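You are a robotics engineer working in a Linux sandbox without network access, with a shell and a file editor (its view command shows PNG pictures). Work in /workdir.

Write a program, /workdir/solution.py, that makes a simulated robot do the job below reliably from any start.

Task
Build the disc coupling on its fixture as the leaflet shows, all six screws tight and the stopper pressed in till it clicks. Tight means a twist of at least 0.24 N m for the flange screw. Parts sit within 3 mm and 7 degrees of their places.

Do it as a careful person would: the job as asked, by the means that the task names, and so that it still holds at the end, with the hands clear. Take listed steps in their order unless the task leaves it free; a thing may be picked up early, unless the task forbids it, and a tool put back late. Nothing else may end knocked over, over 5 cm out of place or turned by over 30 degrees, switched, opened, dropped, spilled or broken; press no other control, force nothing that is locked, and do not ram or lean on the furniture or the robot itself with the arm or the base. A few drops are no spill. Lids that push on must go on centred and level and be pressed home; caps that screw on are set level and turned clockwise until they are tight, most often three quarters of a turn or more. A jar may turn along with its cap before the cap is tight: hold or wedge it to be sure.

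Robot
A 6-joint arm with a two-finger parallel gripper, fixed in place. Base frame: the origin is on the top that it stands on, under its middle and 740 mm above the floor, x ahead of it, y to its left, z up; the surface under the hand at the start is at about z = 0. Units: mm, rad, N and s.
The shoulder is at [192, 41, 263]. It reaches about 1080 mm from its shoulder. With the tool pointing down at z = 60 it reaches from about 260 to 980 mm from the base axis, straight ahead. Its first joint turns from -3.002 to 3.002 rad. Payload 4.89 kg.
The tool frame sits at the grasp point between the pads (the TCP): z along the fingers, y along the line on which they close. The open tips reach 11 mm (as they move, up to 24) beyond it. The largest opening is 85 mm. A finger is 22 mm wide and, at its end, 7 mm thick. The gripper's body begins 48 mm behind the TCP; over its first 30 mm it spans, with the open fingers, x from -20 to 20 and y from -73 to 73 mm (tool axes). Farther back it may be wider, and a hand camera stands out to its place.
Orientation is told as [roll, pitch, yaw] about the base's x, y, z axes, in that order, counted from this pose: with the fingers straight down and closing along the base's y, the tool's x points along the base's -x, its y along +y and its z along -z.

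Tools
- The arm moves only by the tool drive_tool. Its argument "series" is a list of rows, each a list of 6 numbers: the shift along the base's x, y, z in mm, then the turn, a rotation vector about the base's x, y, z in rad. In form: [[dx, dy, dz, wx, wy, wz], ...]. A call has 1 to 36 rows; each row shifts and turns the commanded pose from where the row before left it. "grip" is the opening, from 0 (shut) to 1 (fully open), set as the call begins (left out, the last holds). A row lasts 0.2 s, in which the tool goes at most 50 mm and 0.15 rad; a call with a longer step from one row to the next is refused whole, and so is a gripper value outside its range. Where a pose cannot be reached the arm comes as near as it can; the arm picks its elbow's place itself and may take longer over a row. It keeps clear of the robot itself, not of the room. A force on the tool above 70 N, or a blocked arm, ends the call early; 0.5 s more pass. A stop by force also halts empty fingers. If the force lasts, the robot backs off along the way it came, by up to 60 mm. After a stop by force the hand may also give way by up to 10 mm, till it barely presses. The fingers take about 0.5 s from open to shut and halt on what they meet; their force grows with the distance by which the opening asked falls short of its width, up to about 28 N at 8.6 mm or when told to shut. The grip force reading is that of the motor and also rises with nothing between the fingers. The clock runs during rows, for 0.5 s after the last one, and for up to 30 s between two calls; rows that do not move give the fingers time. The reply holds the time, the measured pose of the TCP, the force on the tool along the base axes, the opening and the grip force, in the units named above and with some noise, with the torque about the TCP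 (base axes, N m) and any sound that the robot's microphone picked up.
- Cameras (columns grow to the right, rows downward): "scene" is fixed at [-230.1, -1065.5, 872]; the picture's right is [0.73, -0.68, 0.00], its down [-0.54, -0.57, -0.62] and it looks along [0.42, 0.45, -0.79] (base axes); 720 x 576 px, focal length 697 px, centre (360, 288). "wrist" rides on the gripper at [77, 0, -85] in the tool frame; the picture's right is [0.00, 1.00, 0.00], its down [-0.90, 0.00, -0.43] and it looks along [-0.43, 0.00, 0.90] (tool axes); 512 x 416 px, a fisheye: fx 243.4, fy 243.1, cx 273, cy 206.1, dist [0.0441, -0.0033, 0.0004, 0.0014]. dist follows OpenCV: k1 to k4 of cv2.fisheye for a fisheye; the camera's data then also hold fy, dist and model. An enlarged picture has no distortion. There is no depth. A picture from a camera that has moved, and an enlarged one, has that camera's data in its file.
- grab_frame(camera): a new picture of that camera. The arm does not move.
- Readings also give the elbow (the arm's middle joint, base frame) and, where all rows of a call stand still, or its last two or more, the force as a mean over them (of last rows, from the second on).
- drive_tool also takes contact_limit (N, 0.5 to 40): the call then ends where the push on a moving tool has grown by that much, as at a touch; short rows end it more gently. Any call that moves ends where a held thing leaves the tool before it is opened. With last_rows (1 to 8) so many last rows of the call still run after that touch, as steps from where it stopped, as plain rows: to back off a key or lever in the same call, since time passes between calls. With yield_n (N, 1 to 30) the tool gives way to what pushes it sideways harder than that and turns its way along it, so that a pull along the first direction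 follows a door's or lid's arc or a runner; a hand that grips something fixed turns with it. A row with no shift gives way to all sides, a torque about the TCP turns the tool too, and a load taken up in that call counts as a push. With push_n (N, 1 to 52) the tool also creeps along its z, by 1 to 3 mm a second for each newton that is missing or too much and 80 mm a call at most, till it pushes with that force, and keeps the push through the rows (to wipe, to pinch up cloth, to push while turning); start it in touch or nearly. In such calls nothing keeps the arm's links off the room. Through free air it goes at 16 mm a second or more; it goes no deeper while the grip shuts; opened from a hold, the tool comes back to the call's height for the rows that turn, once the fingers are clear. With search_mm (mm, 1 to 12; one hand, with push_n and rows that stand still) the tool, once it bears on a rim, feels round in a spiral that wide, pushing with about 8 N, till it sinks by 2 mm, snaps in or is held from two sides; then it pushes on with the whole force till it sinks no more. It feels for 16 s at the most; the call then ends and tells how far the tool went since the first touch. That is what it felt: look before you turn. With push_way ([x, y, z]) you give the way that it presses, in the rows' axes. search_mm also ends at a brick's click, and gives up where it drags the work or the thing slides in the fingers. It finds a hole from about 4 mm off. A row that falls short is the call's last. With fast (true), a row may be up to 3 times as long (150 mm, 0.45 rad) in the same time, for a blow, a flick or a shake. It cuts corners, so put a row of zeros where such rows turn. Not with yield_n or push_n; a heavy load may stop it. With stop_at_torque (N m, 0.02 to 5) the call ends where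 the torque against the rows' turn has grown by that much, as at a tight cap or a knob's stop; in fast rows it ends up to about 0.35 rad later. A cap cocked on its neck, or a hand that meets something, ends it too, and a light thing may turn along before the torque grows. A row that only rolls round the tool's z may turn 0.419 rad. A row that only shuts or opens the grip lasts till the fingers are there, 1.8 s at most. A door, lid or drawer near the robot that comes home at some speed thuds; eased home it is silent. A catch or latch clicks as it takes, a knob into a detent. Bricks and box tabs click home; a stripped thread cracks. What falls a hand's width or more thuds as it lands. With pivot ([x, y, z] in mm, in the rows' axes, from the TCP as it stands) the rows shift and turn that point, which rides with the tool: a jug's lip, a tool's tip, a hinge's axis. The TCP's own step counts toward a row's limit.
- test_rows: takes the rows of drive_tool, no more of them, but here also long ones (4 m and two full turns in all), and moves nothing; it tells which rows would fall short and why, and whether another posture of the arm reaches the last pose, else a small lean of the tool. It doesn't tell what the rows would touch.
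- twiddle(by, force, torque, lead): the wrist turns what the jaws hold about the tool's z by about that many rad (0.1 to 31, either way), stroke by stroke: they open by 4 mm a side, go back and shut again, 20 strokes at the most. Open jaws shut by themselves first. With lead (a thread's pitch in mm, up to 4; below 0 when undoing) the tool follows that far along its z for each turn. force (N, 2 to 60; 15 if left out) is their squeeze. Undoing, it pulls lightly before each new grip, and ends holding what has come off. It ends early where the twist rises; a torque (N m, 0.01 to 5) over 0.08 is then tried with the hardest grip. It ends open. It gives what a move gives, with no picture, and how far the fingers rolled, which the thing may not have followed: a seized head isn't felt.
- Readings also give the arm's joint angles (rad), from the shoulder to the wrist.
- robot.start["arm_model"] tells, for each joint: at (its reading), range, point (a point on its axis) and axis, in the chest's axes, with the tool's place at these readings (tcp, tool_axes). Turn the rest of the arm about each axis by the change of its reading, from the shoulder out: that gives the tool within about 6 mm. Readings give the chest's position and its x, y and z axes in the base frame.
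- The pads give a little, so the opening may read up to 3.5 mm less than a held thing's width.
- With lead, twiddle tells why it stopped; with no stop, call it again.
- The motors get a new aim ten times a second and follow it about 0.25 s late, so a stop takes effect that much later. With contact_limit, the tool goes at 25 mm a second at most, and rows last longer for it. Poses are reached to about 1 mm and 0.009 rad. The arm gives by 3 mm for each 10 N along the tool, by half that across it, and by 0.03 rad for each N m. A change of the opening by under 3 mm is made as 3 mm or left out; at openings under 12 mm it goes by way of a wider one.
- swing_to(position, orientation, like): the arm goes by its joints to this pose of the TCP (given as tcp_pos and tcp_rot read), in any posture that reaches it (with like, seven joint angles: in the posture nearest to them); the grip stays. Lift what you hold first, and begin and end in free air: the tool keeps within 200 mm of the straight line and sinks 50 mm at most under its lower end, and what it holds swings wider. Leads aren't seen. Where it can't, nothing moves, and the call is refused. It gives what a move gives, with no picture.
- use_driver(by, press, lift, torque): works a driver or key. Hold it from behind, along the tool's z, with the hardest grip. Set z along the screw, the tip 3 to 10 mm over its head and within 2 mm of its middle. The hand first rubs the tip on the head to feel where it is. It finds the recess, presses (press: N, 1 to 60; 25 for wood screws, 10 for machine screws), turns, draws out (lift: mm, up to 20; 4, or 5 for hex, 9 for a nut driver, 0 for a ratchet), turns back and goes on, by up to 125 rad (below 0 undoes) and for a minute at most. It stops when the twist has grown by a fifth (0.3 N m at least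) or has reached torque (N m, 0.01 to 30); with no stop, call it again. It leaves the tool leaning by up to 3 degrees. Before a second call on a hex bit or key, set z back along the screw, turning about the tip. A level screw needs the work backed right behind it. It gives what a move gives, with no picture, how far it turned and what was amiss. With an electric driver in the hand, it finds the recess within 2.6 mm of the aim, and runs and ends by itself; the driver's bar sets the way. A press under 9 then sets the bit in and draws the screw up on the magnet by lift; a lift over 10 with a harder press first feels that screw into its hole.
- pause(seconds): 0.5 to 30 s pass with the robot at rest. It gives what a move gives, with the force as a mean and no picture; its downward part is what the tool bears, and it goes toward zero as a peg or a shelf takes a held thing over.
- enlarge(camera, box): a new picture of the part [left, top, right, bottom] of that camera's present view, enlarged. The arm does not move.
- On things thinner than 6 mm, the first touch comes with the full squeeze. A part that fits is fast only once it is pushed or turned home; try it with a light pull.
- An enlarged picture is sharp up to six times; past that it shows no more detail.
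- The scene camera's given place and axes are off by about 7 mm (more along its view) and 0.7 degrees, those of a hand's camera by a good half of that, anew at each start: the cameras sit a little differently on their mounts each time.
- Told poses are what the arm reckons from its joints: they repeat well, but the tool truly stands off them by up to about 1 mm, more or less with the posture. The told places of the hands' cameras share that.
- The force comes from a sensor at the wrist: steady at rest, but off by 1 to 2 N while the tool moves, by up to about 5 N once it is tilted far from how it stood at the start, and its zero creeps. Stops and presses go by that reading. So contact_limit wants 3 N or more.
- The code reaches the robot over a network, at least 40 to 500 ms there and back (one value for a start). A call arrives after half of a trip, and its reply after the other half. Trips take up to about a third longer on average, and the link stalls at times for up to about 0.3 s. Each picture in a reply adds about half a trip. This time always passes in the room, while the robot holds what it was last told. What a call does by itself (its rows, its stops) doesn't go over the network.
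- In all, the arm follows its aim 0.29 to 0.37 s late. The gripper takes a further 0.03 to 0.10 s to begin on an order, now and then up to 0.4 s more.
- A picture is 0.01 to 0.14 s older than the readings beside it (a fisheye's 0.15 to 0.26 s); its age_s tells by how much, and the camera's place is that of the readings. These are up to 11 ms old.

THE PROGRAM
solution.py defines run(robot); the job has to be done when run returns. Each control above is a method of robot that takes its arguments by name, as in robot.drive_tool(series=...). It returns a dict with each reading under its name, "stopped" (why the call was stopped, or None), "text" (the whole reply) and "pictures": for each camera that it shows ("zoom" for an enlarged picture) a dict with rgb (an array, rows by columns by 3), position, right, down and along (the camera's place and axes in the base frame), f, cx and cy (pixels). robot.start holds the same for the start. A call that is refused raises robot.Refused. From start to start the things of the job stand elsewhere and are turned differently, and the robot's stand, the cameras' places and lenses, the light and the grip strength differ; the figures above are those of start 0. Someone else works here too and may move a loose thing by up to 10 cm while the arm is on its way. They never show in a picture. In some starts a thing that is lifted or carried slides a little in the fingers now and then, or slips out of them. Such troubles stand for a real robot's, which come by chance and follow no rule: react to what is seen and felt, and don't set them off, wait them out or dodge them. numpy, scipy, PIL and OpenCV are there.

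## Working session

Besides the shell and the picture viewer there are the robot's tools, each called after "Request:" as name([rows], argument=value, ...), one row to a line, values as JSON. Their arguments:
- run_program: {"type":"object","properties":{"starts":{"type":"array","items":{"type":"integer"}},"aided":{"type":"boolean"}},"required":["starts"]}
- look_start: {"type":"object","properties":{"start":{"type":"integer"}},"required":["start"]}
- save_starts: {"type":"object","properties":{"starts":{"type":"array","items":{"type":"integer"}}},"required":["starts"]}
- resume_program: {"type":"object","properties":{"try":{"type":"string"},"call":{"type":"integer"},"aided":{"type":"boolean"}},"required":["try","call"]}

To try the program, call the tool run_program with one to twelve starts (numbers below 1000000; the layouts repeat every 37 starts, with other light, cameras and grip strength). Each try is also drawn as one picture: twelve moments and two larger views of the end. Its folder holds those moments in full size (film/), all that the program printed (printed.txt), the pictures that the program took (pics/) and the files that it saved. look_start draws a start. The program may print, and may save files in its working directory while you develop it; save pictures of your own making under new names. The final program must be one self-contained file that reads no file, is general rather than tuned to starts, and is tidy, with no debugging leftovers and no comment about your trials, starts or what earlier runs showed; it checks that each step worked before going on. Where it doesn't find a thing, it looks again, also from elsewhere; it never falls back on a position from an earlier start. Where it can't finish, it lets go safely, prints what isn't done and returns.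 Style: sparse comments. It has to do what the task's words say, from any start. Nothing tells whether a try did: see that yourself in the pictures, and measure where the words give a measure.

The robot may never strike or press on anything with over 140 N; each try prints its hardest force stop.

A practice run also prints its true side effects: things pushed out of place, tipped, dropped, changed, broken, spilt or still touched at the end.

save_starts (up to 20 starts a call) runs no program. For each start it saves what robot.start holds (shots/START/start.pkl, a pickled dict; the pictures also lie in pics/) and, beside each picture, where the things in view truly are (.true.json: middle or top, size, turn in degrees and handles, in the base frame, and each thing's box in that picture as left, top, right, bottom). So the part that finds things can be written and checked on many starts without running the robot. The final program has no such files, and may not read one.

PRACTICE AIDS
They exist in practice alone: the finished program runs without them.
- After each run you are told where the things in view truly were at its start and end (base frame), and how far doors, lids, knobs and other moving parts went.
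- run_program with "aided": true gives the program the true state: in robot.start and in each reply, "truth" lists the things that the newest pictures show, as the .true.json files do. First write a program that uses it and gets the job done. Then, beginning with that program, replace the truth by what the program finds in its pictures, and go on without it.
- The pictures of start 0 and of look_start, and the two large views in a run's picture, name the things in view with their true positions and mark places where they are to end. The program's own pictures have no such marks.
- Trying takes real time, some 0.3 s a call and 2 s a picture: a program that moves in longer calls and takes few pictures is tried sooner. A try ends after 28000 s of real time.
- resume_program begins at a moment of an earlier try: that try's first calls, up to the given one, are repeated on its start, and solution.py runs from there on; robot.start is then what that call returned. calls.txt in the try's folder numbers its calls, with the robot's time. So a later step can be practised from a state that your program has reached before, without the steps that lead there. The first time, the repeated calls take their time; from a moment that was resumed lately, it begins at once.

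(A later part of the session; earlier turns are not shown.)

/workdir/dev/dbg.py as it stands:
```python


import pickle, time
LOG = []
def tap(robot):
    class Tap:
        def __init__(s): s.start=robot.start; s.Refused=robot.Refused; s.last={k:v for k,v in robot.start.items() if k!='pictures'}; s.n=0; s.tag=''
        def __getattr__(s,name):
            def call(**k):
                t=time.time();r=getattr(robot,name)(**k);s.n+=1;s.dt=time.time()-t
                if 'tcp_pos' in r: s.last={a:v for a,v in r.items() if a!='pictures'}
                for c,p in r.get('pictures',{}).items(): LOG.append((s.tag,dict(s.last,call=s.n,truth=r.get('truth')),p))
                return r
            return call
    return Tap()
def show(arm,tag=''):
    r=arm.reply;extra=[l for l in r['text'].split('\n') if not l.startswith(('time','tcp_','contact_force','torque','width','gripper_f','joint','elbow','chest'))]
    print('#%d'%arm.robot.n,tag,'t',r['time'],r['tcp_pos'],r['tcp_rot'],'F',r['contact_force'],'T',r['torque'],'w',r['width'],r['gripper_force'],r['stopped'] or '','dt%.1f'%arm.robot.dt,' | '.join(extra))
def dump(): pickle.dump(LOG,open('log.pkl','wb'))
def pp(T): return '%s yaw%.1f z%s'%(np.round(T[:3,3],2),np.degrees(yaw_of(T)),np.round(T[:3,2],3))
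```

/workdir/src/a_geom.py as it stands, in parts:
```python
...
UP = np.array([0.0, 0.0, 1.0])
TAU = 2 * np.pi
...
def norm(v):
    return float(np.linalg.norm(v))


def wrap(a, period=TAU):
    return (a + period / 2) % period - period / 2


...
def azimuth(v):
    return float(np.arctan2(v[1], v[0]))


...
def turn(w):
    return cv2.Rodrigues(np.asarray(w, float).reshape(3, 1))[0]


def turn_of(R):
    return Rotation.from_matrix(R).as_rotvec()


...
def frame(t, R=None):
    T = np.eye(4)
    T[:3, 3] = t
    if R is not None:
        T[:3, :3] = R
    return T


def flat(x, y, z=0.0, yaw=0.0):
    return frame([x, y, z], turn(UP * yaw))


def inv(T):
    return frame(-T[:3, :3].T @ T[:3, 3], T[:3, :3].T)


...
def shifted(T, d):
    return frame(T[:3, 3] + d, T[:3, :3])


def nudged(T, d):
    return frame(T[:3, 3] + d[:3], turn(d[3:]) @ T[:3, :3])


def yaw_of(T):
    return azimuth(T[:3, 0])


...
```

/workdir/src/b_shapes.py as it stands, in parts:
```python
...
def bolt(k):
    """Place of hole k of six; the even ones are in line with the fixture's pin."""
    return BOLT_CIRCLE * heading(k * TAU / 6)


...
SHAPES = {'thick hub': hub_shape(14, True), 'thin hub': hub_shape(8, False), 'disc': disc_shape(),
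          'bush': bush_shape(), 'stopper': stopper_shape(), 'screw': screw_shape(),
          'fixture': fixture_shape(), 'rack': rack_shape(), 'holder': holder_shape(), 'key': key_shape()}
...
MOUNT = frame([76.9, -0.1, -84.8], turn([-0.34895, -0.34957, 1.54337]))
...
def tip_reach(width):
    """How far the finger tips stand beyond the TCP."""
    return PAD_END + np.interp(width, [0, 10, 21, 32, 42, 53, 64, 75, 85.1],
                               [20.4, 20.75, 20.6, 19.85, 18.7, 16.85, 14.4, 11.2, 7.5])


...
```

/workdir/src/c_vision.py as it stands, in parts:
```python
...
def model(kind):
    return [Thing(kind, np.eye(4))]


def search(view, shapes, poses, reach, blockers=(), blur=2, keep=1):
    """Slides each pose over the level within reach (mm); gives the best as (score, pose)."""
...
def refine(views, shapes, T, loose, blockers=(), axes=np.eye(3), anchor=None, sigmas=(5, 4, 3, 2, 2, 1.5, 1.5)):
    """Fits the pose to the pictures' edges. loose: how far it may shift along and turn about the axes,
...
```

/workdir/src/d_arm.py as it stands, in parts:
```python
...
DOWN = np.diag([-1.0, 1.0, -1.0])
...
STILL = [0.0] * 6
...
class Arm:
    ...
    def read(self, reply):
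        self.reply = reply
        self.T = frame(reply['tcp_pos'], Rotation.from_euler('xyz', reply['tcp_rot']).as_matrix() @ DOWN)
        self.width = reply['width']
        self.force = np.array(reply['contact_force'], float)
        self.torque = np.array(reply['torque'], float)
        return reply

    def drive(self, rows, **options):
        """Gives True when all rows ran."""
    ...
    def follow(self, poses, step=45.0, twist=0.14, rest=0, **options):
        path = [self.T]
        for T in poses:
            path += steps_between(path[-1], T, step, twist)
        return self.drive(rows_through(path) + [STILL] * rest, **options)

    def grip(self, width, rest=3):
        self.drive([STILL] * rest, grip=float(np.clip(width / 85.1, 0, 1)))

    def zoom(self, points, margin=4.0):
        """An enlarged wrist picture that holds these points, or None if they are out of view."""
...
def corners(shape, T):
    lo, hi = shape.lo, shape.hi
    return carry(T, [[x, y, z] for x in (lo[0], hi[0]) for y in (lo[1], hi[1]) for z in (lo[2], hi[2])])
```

View /workdir/start0/pics/000_scene.png

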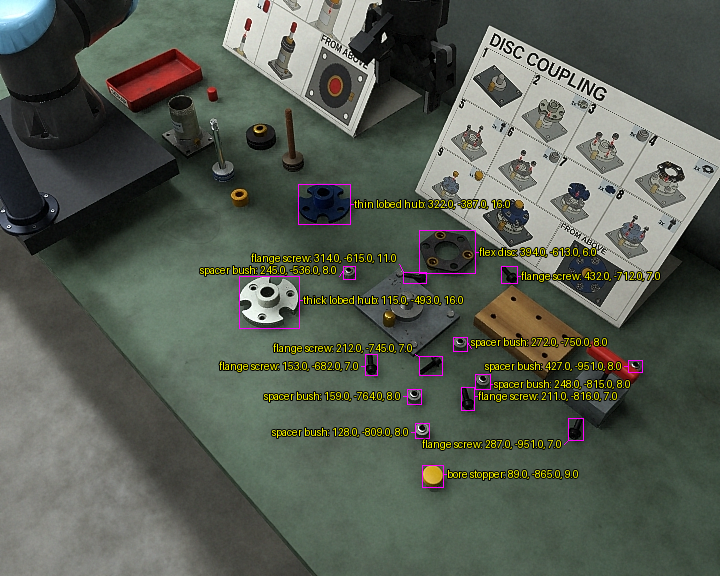

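```bash
cd /workdir; ls v runs/005_start0 runs/005_start0/pics | head -120; cat solution.py; cat shots/0/*.true.json | head -c 3000
```

```text
runs/005_start0:
calls.txt
film
film.png
log.pkl
pics
printed.txt
solution.py

runs/005_start0/pics:
000_scene.json
000_scene.png
000_wrist.json
000_wrist.png
003_wrist.json
003_wrist.png
005_zoom.json
005_zoom.png
006_zoom.json
006_zoom.png
008_wrist.json
008_wrist.png
009_zoom.json
009_zoom.png
011_zoom.json
011_zoom.png
013_wrist.json
013_wrist.png
014_zoom.json
014_zoom.png
015_zoom.json
015_zoom.png
018_wrist.json
018_wrist.png
019_zoom.json
019_zoom.png
022_wrist.json
022_wrist.png
023_zoom.json
023_zoom.png
028_wrist.json
028_wrist.png
029_zoom.json
029_zoom.png
032_wrist.json
032_wrist.png
033_zoom.json
033_zoom.png
035_wrist.json
035_wrist.png
037_zoom.json
037_zoom.png
039_wrist.json
039_wrist.png
040_zoom.json
040_zoom.png
043_wrist.json
043_wrist.png
044_zoom.json
044_zoom.png
047_wrist.json
047_wrist.png
048_zoom.json
048_zoom.png
050_wrist.json
050_wrist.png
052_zoom.json
052_zoom.png
055_wrist.json
055_wrist.png
056_zoom.json
056_zoom.png
059_wrist.json
059_wrist.png
060_zoom.json
060_zoom.png
064_wrist.json
064_wrist.png
065_zoom.json
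065_zoom.png
067_wrist.json
067_wrist.png
069_zoom.json
069_zoom.png
071_wrist.json
071_wrist.png
072_zoom.json
072_zoom.png
075_wrist.json
075_wrist.png
076_zoom.json
076_zoom.png
079_wrist.json
079_wrist.png
080_zoom.json
080_zoom.png
082_wrist.json
082_wrist.png
084_zoom.json
084_zoom.png
086_wrist.json
086_wrist.png
087_zoom.json
087_zoom.png
090_wrist.json
090_wrist.png
091_zoom.json
091_zoom.png
094_wrist.json
094_wrist.png
095_zoom.json
095_zoom.png
100_wrist.json
100_wrist.png
101_zoom.json
101_zoom.png
106_wrist.json
106_wrist.png
107_zoom.json
107_zoom.png
import numpy as np, pickle, time, cv2
from scipy.spatial.transform import Rotation as Rot
R0=np.diag([-1.,1.,-1.])
def rot_of(r): return Rot.from_euler('xyz',r['tcp_rot']).as_matrix()@R0
def rz(a): return Rot.from_rotvec([0,0,a]).as_matrix()
def down(yaw,lean=0,az=0):
    ax=np.array([-np.sin(az),np.cos(az),0.])
    return Rot.from_rotvec(ax*lean).as_matrix()@rz(yaw)@R0
class X:
    def __init__(s,robot):
        s.robot=robot;s.r=robot.start;s.log=[]
    @property
    def p(s): return np.array(s.r['tcp_pos'])
    @property
    def R(s): return rot_of(s.r)
    def call(s,name,**k):
        t=time.time();s.r=getattr(s.robot,name)(**k);s.dt=time.time()-t;return s.r
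    def go(s,p,R=None,grip=None,step=40,hold=1,**k):
        R=s.R if R is None else R
        d=np.array(p,float)-s.p;w=Rot.from_matrix(R@s.R.T).as_rotvec()
        n=int(max(1,np.ceil(np.linalg.norm(d)/step),np.ceil(np.linalg.norm(w)/0.14)))
        rows=[list(map(float,np.r_[d,w]/n))]*n+[[0.]*6]*hold
        if grip is not None:k['grip']=grip
        while rows:
            s.call('drive_tool',series=rows[:36],**k);rows=rows[36:]
        return s.r
    def show(s,tag=''):
        r=s.r;print(tag,'t',r['time'],r['tcp_pos'],r['tcp_rot'],'F',r['contact_force'],'T',r['torque'],'w',r['width'],r['gripper_force'],r['stopped'],'dt%.1f'%s.dt)
    def snap(s,tag,cam='wrist'):
        r=s.robot.grab_frame(camera=cam);s.log.append((tag,{k:v for k,v in s.r.items() if k!='pictures'},r['pictures'][cam]));return r['pictures'][cam]
    def px(s,c,P):
        d=np.array(P,float)-c['position'];x,y,z=d@c['right'],d@c['down'],d@c['along']
        if 'dist' in c:
            r=np.hypot(x,y);t=np.arctan2(r,z);k=c['dist'];td=t*(1+k[0]*t**2+k[1]*t**4+k[2]*t**6+k[3]*t**8)
            return np.array([c['cx']+c['f']*td*x/r,c['cy']+c['fy']*td*y/r]),np.linalg.norm(d)
        return np.array([c['cx']+c['f']*x/z,c['cy']+c['f']*y/z]),z
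    def zoom(s,tag,c,P,size,cam='wrist'):
        u,d=s.px(c,P);h=max(size/2*c['f']/d,42 if cam=='wrist' else 55)
        W,H=(512,416) if cam=='wrist' else (720,576)
        b=[max(0,u[0]-h),max(0,u[1]-h),min(W,u[0]+h),min(H,u[1]+h)]
        r=s.robot.enlarge(camera=cam,box=[int(v) for v in b]);s.log.append((tag,{k:v for k,v in s.r.items() if k!='pictures'},r['pictures']['zoom']));return r['pictures']['zoom']
    def save(s,n='log.pkl'): pickle.dump(s.log,open(n,'wb'))
def run(robot):
    x=X(robot);t0=time.time()
    sc=robot.start['pictures']['scene']
    x.go([250,-640,200],down(0))
    for g in (1,0.75,0.5,0.25,0.0):
        x.go(x.p,grip=g,hold=5);x.show('g');c=x.snap('gw')
        w=x.r['width']
        for sy in ((-1,1) if g>0.3 else (0,)):
            x.zoom('finger',c,x.p+x.R@np.array([11,sy*(w/2+3),-3 if g==1 else 3]),45)
    x.go(x.p,grip=1)
    for n,P,sz,h in (('fix',[257,-645,15],140,110),('rack',[345,-785,25],150,120)):
        x.go([*P[:2],h])
        for yaw in (0,1,0,-1,-2,-3,-3.9,-2,0):
            x.go([*P[:2],h],down(yaw),hold=3)
            c=x.snap(n+'_f');x.zoom(n,c,P,sz)
    things={'fix':([257,-645,22],70,(0.,-1.57)),'thick':([115,-493,16],100,(0.,-1.57)),'thin':([322,-387,16],100,(0.,-1.57)),'disc':([394,-613,6],100,(0.,-0.8)),'bush':([128,-809,8],30,(0.,-1.57)),'screw':([153,-682,7],45,(0.,-1.0,-2.5)),'stop':([89,-865,9],35,(0.,-1.57))}
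    for n,(P,sz,yaws) in things.items():
        P=np.array(P,float)
        for yaw in yaws:
            x.go([*x.p[:2],130],down(yaw));R=down(yaw)
            az=yaw
            R=down(yaw,-0.45,az)
            p=P+[0,0,48]-np.array([np.cos(az),np.sin(az),0])*(75 if sz>60 else 50)
            if n in('fix','disc'): p[2]+=25
            x.go([*p[:2],130],R);x.go(p,R,hold=3,contact_limit=8);x.show(n)
            c=x.snap(n+'_f');x.zoom(n+'_o',c,P,sz)
    for p,yaw in (([300,-830,160],-1.3),([230,-860,140],-0.6),([360,-800,160],-1.6),([200,-860,80],-0.5)):
        x.go([*x.p[:2],170],down(yaw));x.go([*p[:2],170]);x.go(p,down(yaw),hold=3);x.show('key')
        c=x.snap('key_f');x.zoom('key',c,[335,-945,55],150)
    x.go([*x.p[:2],200]);x.go([230,-640,380],down(0),hold=3);x.snap('top');x.go([230,-640,380],down(-1.57),hold=3);x.snap('top');x.go([330,-640,380],down(0),hold=3);x.snap('top')
    x.save();print('real',time.time()-t0)cat: 'shots/0/*.true.json': No such file or directory
```

```bash
cd /workdir; cat > dev/exp.sh <<'E'
#!/bin/bash
# experiment build: a..d + dbg + given file
cat src/a_geom.py src/b_shapes.py src/c_vision.py src/d_arm.py dev/dbg.py "$@" > solution.py
python3 -c "import ast;ast.parse(open('solution.py').read())" && echo ok
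E
chmod +x dev/exp.sh
cat > dev/e_common.py <<'E'

np.set_printoptions(precision=3,suppress=True,linewidth=170)
CAL=np.array([-1.0805,-0.1731,5.0831,0.0046,0,-0.0053])
FIX=flat(259.9,-650.14,0,np.pi)
def down(p,yaw=0.): return frame(p,turn(UP*yaw)@DOWN)
def err(arm,T): return np.r_[T[:3,3]-arm.T[:3,3],turn_of(T[:3,:3]@arm.T[:3,:3].T)]
def settle(arm,T,tol=0.12,say=False):
    for k in range(5):
        e=err(arm,T)
        if say: print('   e',e[:3],e[3:]*1000)
        if norm(e[:3])<tol and norm(e[3:])<0.002: break
        arm.drive([[float(v) for v in e],STILL])
def go(arm,T,h=150,**k):
    a=arm.T.copy();b=T.copy();a[2,3]=max(h,a[2,3]);b[2,3]=max(h,b[2,3])
    arm.follow([a,b,T],rest=1,**k)
def look(arm,kind,T,reach=4,poses=None,loose=(3,3,.3,1e-4,1e-4,.2),blockers=(),shapes=None):
    shapes=shapes or model(kind)
    arm.robot.tag=kind
    v=arm.zoom(np.vstack([corners(s.shape,T@s.T) for s in shapes]),reach)
    if reach: s,T=search(v,shapes,poses or [T],reach,blockers,blur=4)[0]
    T,sc=refine([v],shapes,T,np.array(loose),blockers)
    print('look',kind,pp(T),'score %.2f'%sc)
    return T
def inhand(arm,kind,H,loose=(2,.3,.5,.01,.05,.02)):
    arm.robot.tag='in '+kind
    T=arm.T@H
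    v=arm.zoom(corners(SHAPES[kind],T),4)
    T,sc=refine([v],model(kind),T,np.array(loose),axes=arm.T[:3,:3],sigmas=(8,6,5,4,3,2,2,1.5,1.5))
    H2=inv(v.tool)@T
    print('inhand',kind,'moved',H2[:3,3]-H[:3,3],turn_of(H2[:3,:3]@H[:3,:3].T),'score %.2f'%sc)
    return H2
def start(robot):
    arm=Arm.__new__(Arm);arm.robot=tap(robot);arm.mount=MOUNT@frame(CAL[:3],turn(CAL[3:]));arm.read(robot.start)
    arm.lens=robot.start.get('pictures',{}).get('wrist') or arm.robot.grab_frame(camera='wrist')['pictures']['wrist']
    return arm
def pick(arm,kind,T,yaw,w,tipz,open_,**k):
    h=tipz+tip_reach(w)
    go(arm,down(T[:3,3]+UP*(h+35),yaw),grip=min(open_/85.1,1))
    T=look(arm,kind,T,**k)
    G=down(T[:3,3]+UP*h,yaw if kind!='disc' else yaw+wrap(yaw_of(T)-yaw,TAU/6))
    arm.follow([shifted(G,UP*14)],rest=1);settle(arm,shifted(G,UP*14))
    arm.follow([G],contact_limit=5);settle(arm,G);show(arm,'at')
    arm.grip(0);show(arm,'shut')
    H=inv(arm.T)@T
    arm.follow([shifted(G,UP*50)],rest=1);show(arm,'lifted')
    return inhand(arm,kind,H)
def put(arm,kind,H,T,above,open_):
    G=T@inv(H)
    go(arm,shifted(G,UP*above));settle(arm,shifted(G,UP*above));show(arm,'over')
    arm.robot.tag='over '+kind;arm.zoom(corners(SHAPES[kind],T),8)
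    arm.follow([shifted(G,-UP*1.5)],step=2,contact_limit=5);show(arm,'down');print('   left',err(arm,G))
    arm.grip(open_);show(arm,'open')
    arm.follow([shifted(G,UP*45)],rest=1)
    return look(arm,kind,T,0,loose=(1,1,1,.02,.02,.05))
E
cat > dev/e1.py <<'E'

def run(robot):
    arm=start(robot)
    try:
        T=down([200,-600,160],-1)
        go(arm,T);show(arm);settle(arm,T,0.01,True)
        for d in ([0.2,0,0],[0.2,0,0],[0,0.2,0],[0,0,-0.2],[0,0,0],[-1,0,0],[-3,0,0]):
            p=arm.T[:3,3].copy();arm.drive([d+[0,0,0]]);print(d,arm.T[:3,3]-p)
        H=pick(arm,'thick hub',flat(114.69,-492.43,0,0.607),-1.0,36,15.5,60)
        best=min((FIX@flat(0,0,20,k*TAU/3) for k in range(3)),key=lambda T:abs(wrap(yaw_of(T)-0.607)))
        put(arm,'thick hub',H,best,32,55)
        for k,c in zip((1,3,5),((245,-536),(159,-764),(128,-809))):
            T=FIX@frame(bolt(k)+UP*31);yaw=azimuth(T[:3,3]-FIX[:3,3]);yaw=-1+wrap(yaw+1,np.pi)
            H=pick(arm,'bush',flat(*c),yaw,19,4.5,34)
            put(arm,'bush',H,flat(*T[:3,3]),6,28)
        H=pick(arm,'disc',flat(393.27,-613.28,0,1.065),0.018,82.8,5,85.1)
        best=min((FIX@flat(0,0,35.5,k*TAU/3) for k in range(3)),key=lambda T:abs(wrap(yaw_of(T)-1.065)))
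        put(arm,'disc',H,best,20,85.1)
    finally: dump()
E
dev/exp.sh dev/e_common.py dev/e1.py
```

```text
ok
```

Request:
run_program(starts=[0])

```text
start 0: the program ran to its end; ended at 257 s after 153 calls; force stops 0; side effects: none; picture: runs/006_start0/film.png
truly, at the start (base frame, mm): thick lobed hub middle [115.0, -493.0, 16.0], turned -115.0 degrees; flex disc middle [394.0, -613.0, 6.0], turned -89.0 degrees; thin lobed hub middle [322.0, -387.0, 16.0], turned 75.0 degrees; spacer bush middle [248.0, -815.0, 8.0], turned -18.0 degrees; spacer bush middle [128.0, -809.0, 8.0], turned -124.0 degrees; spacer bush middle [245.0, -536.0, 8.0], turned -100.0 degrees; spacer bush middle [272.0, -750.0, 8.0], turned -147.0 degrees; spacer bush middle [427.0, -951.0, 8.0], turned -162.0 degrees; spacer bush middle [159.0, -764.0, 8.0], turned 65.0 degrees; flange screw middle [432.0, -712.0, 7.0], turned 110.0 degrees; flange screw middle [211.0, -816.0, 7.0], turned -21.0 degrees; flange screw middle [314.0, -615.0, 11.0], turned -62.0 degrees; flange screw middle [153.0, -682.0, 7.0], turned 123.0 degrees; flange screw middle [287.0, -951.0, 7.0], turned -26.0 degrees; flange screw middle [212.0, -745.0, 7.0], turned -116.0 degrees; bore stopper middle [89.0, -865.0, 9.0], turned -16.0 degrees
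truly, at the end (base frame, mm): thick lobed hub middle [260.0, -650.0, 36.0], turned -90.0 degrees; flex disc middle [260.0, -650.0, 42.0], turned -90.0 degrees; thin lobed hub middle [322.0, -387.0, 16.0], turned 75.0 degrees; spacer bush middle [248.0, -815.0, 8.0], turned -18.0 degrees; spacer bush middle [242.0, -620.0, 39.0], turned -125.0 degrees; spacer bush middle [242.0, -680.0, 39.0], turned -101.0 degrees; spacer bush middle [272.0, -750.0, 8.0], turned -147.0 degrees; spacer bush middle [427.0, -951.0, 8.0], turned -162.0 degrees; spacer bush middle [294.0, -650.0, 39.0], turned 66.0 degrees; flange screw middle [432.0, -712.0, 7.0], turned 110.0 degrees; flange screw middle [211.0, -816.0, 7.0], turned -21.0 degrees; flange screw middle [314.0, -615.0, 11.0], turned -62.0 degrees; flange screw middle [153.0, -682.0, 7.0], turned 123.0 degrees; flange screw middle [287.0, -951.0, 7.0], turned -26.0 degrees; flange screw middle [212.0, -745.0, 7.0], turned -116.0 degrees; bore stopper middle [89.0, -865.0, 9.0], turned -16.0 degrees
3   30.65] yaw-0.0 z[-0.014 -0.     1.   ] score 0.87
look bush [ 128.19 -808.76   -0.09] yaw-0.0 z[-0.  0.  1.] score 0.88
#111 at t 187.0 [128.8, -808.7, 28.8] [-0.007, -0.003, -1.045] F [-0.5, 0.2, -0.4] T [-0.04, -0.06, 0.0] w 34.0 0.1  dt0.5 
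#112 shut t 189.0 [128.2, -809.2, 29.1] [-0.007, -0.003, -1.045] F [-1.1, 0.5, 1.5] T [-0.06, -0.04, 0.01] w 18.8 27.4  dt1.0 mean force: [-0.92, 0.29, 0.75]
#113 lifted t 190.8 [128.6, -809.0, 78.1] [0.003, 0.002, -1.054] F [-0.7, 0.1, -0.6] T [-0.01, -0.1, 0.01] w 18.8 27.6  dt1.1 
inhand bush moved [-0.057 -0.298  0.181] [-0.007  0.001 -0.   ] score 0.79
#120 over t 202.5 [242.6, -619.8, 66.3] [-0.016, -0.005, -1.04] F [-0.7, 0.4, -0.6] T [-0.06, -0.09, 0.01] w 18.8 27.9  dt1.2 
#122 down t 205.3 [242.6, -619.6, 60.5] [-0.016, -0.005, -1.051] F [-0.7, -0.5, 0.5] T [0.04, -0.1, 0.02] w 18.8 28.3 stopped in row 4: the force on the tool changed by as much as was asked; the commanded pose now lies on the row's line, as far along as the tool got dt2.0 stopped in row 4: the force on the tool changed by as much as was asked; the commanded pose now lies on the row's line, as far along as the tool got
   left [ 0.2   -0.346 -0.13   0.002 -0.001  0.006]
#123 open t 207.2 [242.6, -619.6, 60.4] [-0.016, -0.005, -1.051] F [-0.9, -0.3, -0.4] T [0.02, -0.12, 0.02] w 28.1 0.0  dt1.8 mean force: [-0.73, -0.22, 0.01]
look bush [ 241.84 -619.89   31.09] yaw0.0 z[-0.01   0.013  1.   ] score 0.89
look disc [ 393.61 -613.31   -0.25] yaw61.0 z[0. 0. 1.] score 0.88
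#139 at t 233.1 [393.7, -612.4, 15.7] [0.0, 0.0, 0.016] F [-0.6, 0.1, -0.4] T [-0.01, -0.07, 0.01] w 85.1 0.1  dt0.6 
#140 shut t 235.2 [393.8, -612.4, 15.7] [0.0, 0.0, 0.016] F [-0.8, 0.4, 0.0] T [0.0, -0.1, 0.02] w 82.5 27.3  dt1.5 mean force: [-0.74, 0.17, -0.08]
#141 lifted t 236.9 [393.5, -613.5, 66.7] [-0.004, -0.002, 0.025] F [-0.4, 0.2, -0.9] T [-0.04, -0.03, 0.01] w 82.5 28.2  dt1.9 
inhand disc moved [-0.061  0.709  0.133] [0.003 0.002 0.001] score 0.91
#148 over t 248.6 [260.3, -649.9, 71.4] [0.0, 0.005, -0.005] F [-0.9, -0.1, -0.8] T [0.01, -0.11, 0.01] w 82.5 27.7  dt1.2 
#150 down t 252.6 [259.8, -649.9, 52.0] [0.0, -0.005, 0.002] F [-1.3, 0.8, 2.5] T [0.0, -0.1, -0.01] w 82.5 27.8  dt3.4 
   left [ 0.21  -0.091 -0.415  0.003  0.003 -0.002]
#151 open t 254.3 [259.8, -649.9, 50.9] [0.0, -0.005, 0.002] F [-0.5, -0.4, -0.4] T [0.06, -0.08, 0.01] w 85.1 0.0  dt1.8 mean force: [-0.77, -0.03, 0.02]
look disc [ 259.49 -650.35   35.52] yaw60.2 z[0. 0. 1.] score 0.84
```

```bash
cd /workdir; head -60 runs/006_start0/printed.txt | cut -c1-260; ls runs/006_start0/pics | grep png
```

```text
#1  t 3.2 [199.7, -599.9, 160.2] [0.002, 0.002, -1.0] F [0.1, 0.1, -0.3] T [-0.01, 0.02, 0.0] w 85.1 0.1  dt1.5 mean force: [-0.23, -0.04, -0.3]
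   e [ 0.3 -0.1 -0.2] [-2.764  0.602  0.002]
   e [ 0.3 -0.1 -0.3] [-2.764  0.602  0.002]
   e [0.1 0.5 0.3] [ 3.782 -5.89   0.   ]
   e [-0.5 -0.1 -0.4] [ 4.269  6.307 -0.01 ]
   e [ 0.1 -0.8 -0.1] [-2.764  0.602  0.002]
[0.2, 0, 0] [-0.1  0.   0. ]
[0.2, 0, 0] [0.1 0.1 0. ]
[0, 0.2, 0] [-0.1 -0.1  0.1]
[0, 0, -0.2] [ 0.1  0.  -0.1]
[0, 0, 0] [0. 0. 0.]
[-1, 0, 0] [-0.8  0.9 -0.1]
[-3, 0, 0] [-2.9 -0.4  0.1]
look thick hub [ 114.56 -492.54    0.03] yaw34.6 z[ 0. -0.  1.] score 0.87
#27 at t 43.2 [114.6, -492.5, 38.3] [0.005, -0.005, -1.0] F [-0.8, 0.1, 0.1] T [-0.02, -0.09, 0.02] w 60.1 0.0  dt1.1 
#28 shut t 45.2 [114.6, -492.4, 38.3] [0.005, -0.005, -1.0] F [-0.4, 0.8, 0.2] T [-0.08, -0.03, -0.01] w 36.0 27.9  dt1.5 mean force: [-0.29, 0.18, 0.47]
#29 lifted t 47.0 [114.7, -492.4, 88.2] [0.0, 0.002, -1.0] F [0.1, 0.5, -2.6] T [-0.07, 0.03, 0.0] w 36.0 27.5  dt1.4 
inhand thick hub moved [-0.095  0.171  0.161] [-0.001 -0.007 -0.005] score 0.76
#36 over t 58.7 [260.1, -650.8, 90.1] [0.01, 0.001, -0.569] F [-0.3, -0.1, -2.6] T [0.03, -0.03, 0.01] w 36.0 28.0  dt1.1 
#38 down t 64.4 [259.9, -650.3, 58.1] [0.005, -0.002, -0.553] F [-0.7, 0.1, -2.6] T [-0.02, -0.08, 0.0] w 36.0 28.0 stopped in row 17: the force on the tool changed by as much as was asked; the commanded pose now lies on the row's line, as far along as the too
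   left [ 0.059  0.093  0.329  0.001  0.004 -0.008]
#39 open t 66.3 [260.0, -650.4, 58.3] [0.005, -0.003, -0.553] F [-0.7, 0.0, -0.2] T [0.0, -0.1, 0.01] w 55.4 0.1  dt1.5 mean force: [-0.49, -0.09, -0.58]
look thick hub [ 260.   -650.39   20.08] yaw60.5 z[ 0.006 -0.005  1.   ] score 0.85
look bush [ 245.01 -535.6    -0.05] yaw0.0 z[0. 0. 1.] score 0.85
#55 at t 93.0 [244.0, -535.5, 28.5] [0.005, -0.006, -2.101] F [0.1, -0.4, 0.0] T [0.07, 0.02, 0.01] w 34.3 0.2  dt1.0 
#56 shut t 95.0 [244.0, -535.4, 28.4] [0.005, -0.006, -2.101] F [-0.3, -0.5, -0.2] T [0.08, -0.04, 0.01] w 18.8 27.9  dt1.3 mean force: [-0.14, -0.38, 0.02]
#57 lifted t 96.8 [245.2, -535.5, 78.3] [-0.006, -0.002, -2.091] F [-0.6, 0.4, -0.4] T [-0.06, -0.07, 0.0] w 18.8 27.8  dt1.5 
inhand bush moved [-0.121 -0.83  -0.333] [-0.005  0.001 -0.   ] score 0.77
#64 over t 108.2 [242.6, -680.6, 65.1] [-0.007, -0.01, -2.101] F [-0.4, 0.2, -0.5] T [-0.02, -0.05, 0.01] w 18.8 27.8  dt1.6 
#66 down t 111.5 [242.5, -680.5, 58.8] [0.002, -0.012, -2.101] F [-0.4, -0.3, 0.6] T [-0.01, -0.03, 0.0] w 18.8 27.5 stopped in row 4: the force on the tool changed by as much as was asked; the commanded pose now lies on the row's line, as far along as the too
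   left [-0.193 -0.131  0.317  0.006 -0.001 -0.   ]
#67 open t 113.5 [242.5, -680.5, 58.8] [0.0, -0.012, -2.101] F [-0.4, -0.4, -0.2] T [0.06, -0.04, 0.01] w 27.7 0.0  dt1.5 mean force: [-0.55, -0.12, 0.1]
look bush [ 242.63 -680.4    30.77] yaw-0.0 z[0.009 0.007 1.   ] score 0.83
look bush [ 158.5  -764.5    -0.12] yaw-0.0 z[-0. -0.  1.] score 0.90
#83 at t 141.2 [158.9, -765.0, 28.5] [0.0, -0.002, 0.002] F [-0.7, 0.5, 0.1] T [-0.08, -0.09, 0.01] w 33.7 0.0  dt0.6 
#84 shut t 143.2 [158.9, -765.0, 28.4] [0.0, -0.002, 0.002] F [-0.3, 0.0, -0.1] T [-0.01, -0.03, 0.0] w 18.8 27.7  dt1.0 mean force: [-0.66, 0.24, -0.13]
#85 lifted t 144.9 [158.5, -764.3, 78.6] [0.0, -0.002, 0.002] F [-0.5, 0.0, -0.7] T [-0.01, -0.07, 0.0] w 18.8 27.6  dt1.3 
inhand bush moved [-1.073 -0.424  0.265] [-0.004 -0.016  0.   ] score 0.77
#92 over t 156.4 [295.3, -650.5, 66.5] [-0.004, 0.014, 0.002] F [-0.5, 0.0, -0.4] T [-0.01, -0.06, 0.01] w 18.8 27.9  dt0.9 
#94 down t 159.3 [294.8, -649.9, 59.5] [-0.002, 0.014, 0.002] F [-0.5, 1.2, 2.6] T [-0.01, -0.09, 0.02] w 18.8 28.3  dt1.8 
   left [-0.119 -0.207  0.285 -0.002 -0.     0.   ]
#95 open t 161.2 [294.0, -649.2, 58.4] [-0.002, 0.014, 0.002] F [-0.4, 0.1, -0.4] T [0.0, -0.06, 0.02] w 28.1 0.0  dt1.4 mean force: [-0.61, 0.18, 0.29]
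look bush [ 294.02 -649.93   30.65] yaw-0.0 z[-0.014 -0.     1.   ] score 0.87
look bush [ 128.19 -808.76   -0.09] yaw-0.0 z[-0.  0.  1.] score 0.88
#111 at t 187.0 [128.8, -808.7, 28.8] [-0.007, -0.003, -1.045] F [-0.5, 0.2, -0.4] T [-0.04, -0.06, 0.0] w 34.0 0.1  dt0.5 
#112 shut t 189.0 [128.2, -809.2, 29.1] [-0.007, -0.003, -1.045] F [-1.1, 0.5, 1.5] T [-0.06, -0.04, 0.01] w 18.8 27.4  dt1.0 mean force: [-0.92, 0.29, 0.75]
#113 lifted t 190.8 [128.6, -809.0, 78.1] [0.003, 0.002, -1.054] F [-0.7, 0.1, -0.6] T [-0.01, -0.1, 0.01] w 18.8 27.6  dt1.1 
inhand bush moved [-0.057 -0.298  0.181] [-0.007  0.001 -0.   ] score 0.79
#120 over t 202.5 [242.6, -619.8, 66.3] [-0.016, -0.005, -1.04] F [-0.7, 0.4, -0.6] T [-0.06, -0.09, 0.01] w 18.8 27.9  dt1.2 
#122 down t 205.3 [242.6, -619.6, 60.5] [-0.016, -0.005, -1.051] F [-0.7, -0.5, 0.5] T [0.04, -0.1, 0.02] w 18.8 28.3 stopped in row 4: the force on the tool changed by as much as was asked; the commanded pose now lies on the row's line, as far along as the to
   left [ 0.2   -0.346 -0.13   0.002 -0.001  0.006]
#123 open t 207.2 [242.6, -619.6, 60.4] [-0.016, -0.005, -1.051] F [-0.9, -0.3, -0.4] T [0.02, -0.12, 0.02] w 28.1 0.0  dt1.8 mean force: [-0.73, -0.22, 0.01]
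look bush [ 241.84 -619.89   31.09] yaw0.0 z[-0.01   0.013  1.   ] score 0.89
look disc [ 393.61 -613.31   -0.25] yaw61.0 z[0. 0. 1.] score 0.88
#139 at t 233.1 [393.7, -612.4, 15.7] [0.0, 0.0, 0.016] F [-0.6, 0.1, -0.4] T [-0.01, -0.07, 0.01] w 85.1 0.1  dt0.6 
#140 shut t 235.2 [393.8, -612.4, 15.7] [0.0, 0.0, 0.016] F [-0.8, 0.4, 0.0] T [0.0, -0.1, 0.02] w 82.5 27.3  dt1.5 mean force: [-0.74, 0.17, -0.08]
#141 lifted t 236.9 [393.5, -613.5, 66.7] [-0.004, -0.002, 0.025] F [-0.4, 0.2, -0.9] T [-0.04, -0.03, 0.01] w 82.5 28.2  dt1.9 
inhand disc moved [-0.061  0.709  0.133] [0.003 0.002 0.001] score 0.91
#148 over t 248.6 [260.3, -649.9, 71.4] [0.0, 0.005, -0.005] F [-0.9, -0.1, -0.8] T [0.01, -0.11, 0.01] w 82.5 27.7  dt1.2 
#150 down t 252.6 [259.8, -649.9, 52.0] [0.0, -0.005, 0.002] F [-1.3, 0.8, 2.5] T [0.0, -0.1, -0.01] w 82.5 27.8  dt3.4 
000_scene.png
000_wrist.png
019_zoom.png
038_zoom.png
047_zoom.png
052_zoom.png
055_zoom.png
074_zoom.png
083_zoom.png
088_zoom.png
091_zoom.png
109_zoom.png
117_zoom.png
122_zoom.png
124_zoom.png
141_zoom.png
149_zoom.png
154_zoom.png
156_zoom.png
173_zoom.png
181_zoom.png
186_zoom.png
```

```bash
cd /workdir; cat > dev/e2.py <<'E'

def run(robot):
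    arm=start(robot)
    C=arm.T.copy()
    def mv(d,n=1,rest=0,**k):
        nonlocal C
        d=np.array(d,float)
        arm.drive([list(d/n)]*n+[STILL]*rest,**k);C=nudged(C,d)
        e=-err(arm,C);print(d[:3],d[3:]*1000,'err',e[:3].round(1),(e[3:]*1000).round(0),arm.reply['joint angles'])
    mv([-100,-50,-130,0,0,0],5,2)
    for k in range(25): mv([0.15,0,0,0,0,0])
    for k in range(12): mv([0,0,-0.15,0,0,0])
    for k in range(12): mv([0,0,0,0.002,0,0])
    mv([0,0,0,-0.024,0,0])
    print('return')
    for d in ([10,0,0],[10,0,0],[-10,0,0],[-10,0,0],[0,0,10],[0,0,10],[0,0,40],[0,10,0],[2,0,0],[2,0,0]):
        arm.drive([d+[0,0,0]]);C=nudged(C,np.array(d+[0,0,0],float));mv([-v for v in d]+[0,0,0])
    print('slow return')
    for d in ([10,0,0],[-10,0,0],[0,0,10],[0,0,10]):
        arm.drive([d+[0,0,0]]);C=nudged(C,np.array(d+[0,0,0],float));mv([-v for v in d]+[0,0,0],10,3)
    print('contact')
    for k in range(6): mv([0.3,0,0,0,0,0],contact_limit=10)
    print('yield')
    for k in range(6): mv([0.3,0,0,0,0,0],yield_n=10)
    print('fast')
    for k in range(6): mv([0.3,0,0,0,0,0],fast=True)
E
dev/exp.sh dev/e_common.py dev/e2.py
```

```text
ok
```

Request:
run_program(starts=[0])

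```text
start 0: the program ran to its end; ended at 144 s after 97 calls; force stops 0; side effects: none; picture: runs/007_start0/film.png
truly, at the start (base frame, mm): thick lobed hub middle [115.0, -493.0, 16.0], turned -115.0 degrees; flex disc middle [394.0, -613.0, 6.0], turned -89.0 degrees; thin lobed hub middle [322.0, -387.0, 16.0], turned 75.0 degrees; spacer bush middle [248.0, -815.0, 8.0], turned -18.0 degrees; spacer bush middle [128.0, -809.0, 8.0], turned -124.0 degrees; spacer bush middle [245.0, -536.0, 8.0], turned -100.0 degrees; spacer bush middle [272.0, -750.0, 8.0], turned -147.0 degrees; spacer bush middle [427.0, -951.0, 8.0], turned -162.0 degrees; spacer bush middle [159.0, -764.0, 8.0], turned 65.0 degrees; flange screw middle [432.0, -712.0, 7.0], turned 110.0 degrees; flange screw middle [211.0, -816.0, 7.0], turned -21.0 degrees; flange screw middle [314.0, -615.0, 11.0], turned -62.0 degrees; flange screw middle [153.0, -682.0, 7.0], turned 123.0 degrees; flange screw middle [287.0, -951.0, 7.0], turned -26.0 degrees; flange screw middle [212.0, -745.0, 7.0], turned -116.0 degrees; bore stopper middle [89.0, -865.0, 9.0], turned -16.0 degrees
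truly, at the end (base frame, mm): thick lobed hub middle [115.0, -493.0, 16.0], turned -115.0 degrees; flex disc middle [394.0, -613.0, 6.0], turned -89.0 degrees; thin lobed hub middle [322.0, -387.0, 16.0], turned 75.0 degrees; spacer bush middle [248.0, -815.0, 8.0], turned -18.0 degrees; spacer bush middle [128.0, -809.0, 8.0], turned -124.0 degrees; spacer bush middle [245.0, -536.0, 8.0], turned -100.0 degrees; spacer bush middle [272.0, -750.0, 8.0], turned -147.0 degrees; spacer bush middle [427.0, -951.0, 8.0], turned -162.0 degrees; spacer bush middle [159.0, -764.0, 8.0], turned 65.0 degrees; flange screw middle [432.0, -712.0, 7.0], turned 110.0 degrees; flange screw middle [211.0, -816.0, 7.0], turned -21.0 degrees; flange screw middle [314.0, -615.0, 11.0], turned -62.0 degrees; flange screw middle [153.0, -682.0, 7.0], turned 123.0 degrees; flange screw middle [287.0, -951.0, 7.0], turned -26.0 degrees; flange screw middle [212.0, -745.0, 7.0], turned -116.0 degrees; bore stopper middle [89.0, -865.0, 9.0], turned -16.0 degrees
1.443, 0.456, 0.0, 1.775, 2.231, 1.571, -1.443]
slow return
[-10.   0.   0.] [0. 0. 0.] err [-1.2 -0.   0.4] [-0. -0. -0.] [-1.443, 0.456, 0.0, 1.775, 2.231, 1.571, -1.443]
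[10.  0.  0.] [0. 0. 0.] err [-1.2 -0.   0.9] [-0. -0. -0.] [-1.443, 0.454, 0.0, 1.775, 2.231, 1.571, -1.443]
[  0.   0. -10.] [0. 0. 0.] err [-1.1 -0.3  0.7] [-0. -0. -0.] [-1.443, 0.456, 0.0, 1.775, 2.231, 1.571, -1.443]
[  0.   0. -10.] [0. 0. 0.] err [-1.1 -0.   0.6] [-0. -0. -0.] [-1.443, 0.456, 0.0, 1.775, 2.231, 1.571, -1.443]
contact
[0.3 0.  0. ] [0. 0. 0.] err [-1.4 -0.   0.6] [-0. -0. -0.] [-1.443, 0.456, 0.0, 1.775, 2.231, 1.571, -1.443]
[0.3 0.  0. ] [0. 0. 0.] err [-1.7 -0.   0.6] [-0. -0. -0.] [-1.443, 0.456, 0.0, 1.775, 2.231, 1.571, -1.443]
[0.3 0.  0. ] [0. 0. 0.] err [-2.  -0.   0.6] [-0. -0. -0.] [-1.443, 0.456, 0.0, 1.775, 2.231, 1.571, -1.443]
[0.3 0.  0. ] [0. 0. 0.] err [-1.1 -0.1  0.5] [-0. -0. -0.] [-1.442, 0.456, 0.0, 1.773, 2.231, 1.571, -1.442]
[0.3 0.  0. ] [0. 0. 0.] err [-1.6 -0.1  0.6] [-0. -0. -0.] [-1.442, 0.456, 0.0, 1.775, 2.231, 1.571, -1.442]
[0.3 0.  0. ] [0. 0. 0.] err [-1.9 -0.1  0.6] [-0. -0. -0.] [-1.442, 0.456, 0.0, 1.775, 2.231, 1.571, -1.442]
yield
[0.3 0.  0. ] [0. 0. 0.] err [-2.2 -0.1  0.6] [-0. -0. -0.] [-1.442, 0.456, 0.0, 1.775, 2.231, 1.571, -1.442]
[0.3 0.  0. ] [0. 0. 0.] err [-1.2  0.1  0.4] [-0. -0. -0.] [-1.44, 0.456, 0.0, 1.773, 2.231, 1.571, -1.44]
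[0.3 0.  0. ] [0. 0. 0.] err [-1.6  0.1  0.4] [-0. -0. -0.] [-1.44, 0.456, 0.0, 1.773, 2.231, 1.571, -1.44]
[0.3 0.  0. ] [0. 0. 0.] err [-1.8  0.1  0.4] [-0. -0. -0.] [-1.44, 0.456, 0.0, 1.773, 2.231, 1.571, -1.44]
[0.3 0.  0. ] [0. 0. 0.] err [-1.5  0.1  0.6] [-0. -0. -0.] [-1.438, 0.457, 0.0, 1.772, 2.229, 1.571, -1.438]
[0.3 0.  0. ] [0. 0. 0.] err [-1.9  0.1  0.7] [-0. -0. -0.] [-1.438, 0.457, 0.0, 1.772, 2.229, 1.571, -1.438]
fast
[0.3 0.  0. ] [0. 0. 0.] err [-2.2  0.1  0.7] [-0. -0. -0.] [-1.438, 0.457, 0.0, 1.772, 2.229, 1.571, -1.438]
[0.3 0.  0. ] [0. 0. 0.] err [-1.  -0.1  0.5] [-0. -0. -0.] [-1.436, 0.457, 0.0, 1.77, 2.229, 1.571, -1.436]
[0.3 0.  0. ] [0. 0. 0.] err [-1.6 -0.1  0.5] [-0. -0. -0.] [-1.436, 0.457, 0.0, 1.772, 2.229, 1.571, -1.436]
[0.3 0.  0. ] [0. 0. 0.] err [-1.9 -0.1  0.5] [-0. -0. -0.] [-1.436, 0.457, 0.0, 1.772, 2.229, 1.571, -1.436]
[0.3 0.  0. ] [0. 0. 0.] err [-2.2 -0.1  0.5] [-0. -0. -0.] [-1.436, 0.457, 0.0, 1.772, 2.229, 1.571, -1.436]
[0.3 0.  0. ] [0. 0. 0.] err [-1.3 -0.   0.5] [-0. -0. -0.] [-1.435, 0.459, 0.0, 1.77, 2.229, 1.571, -1.435]
```

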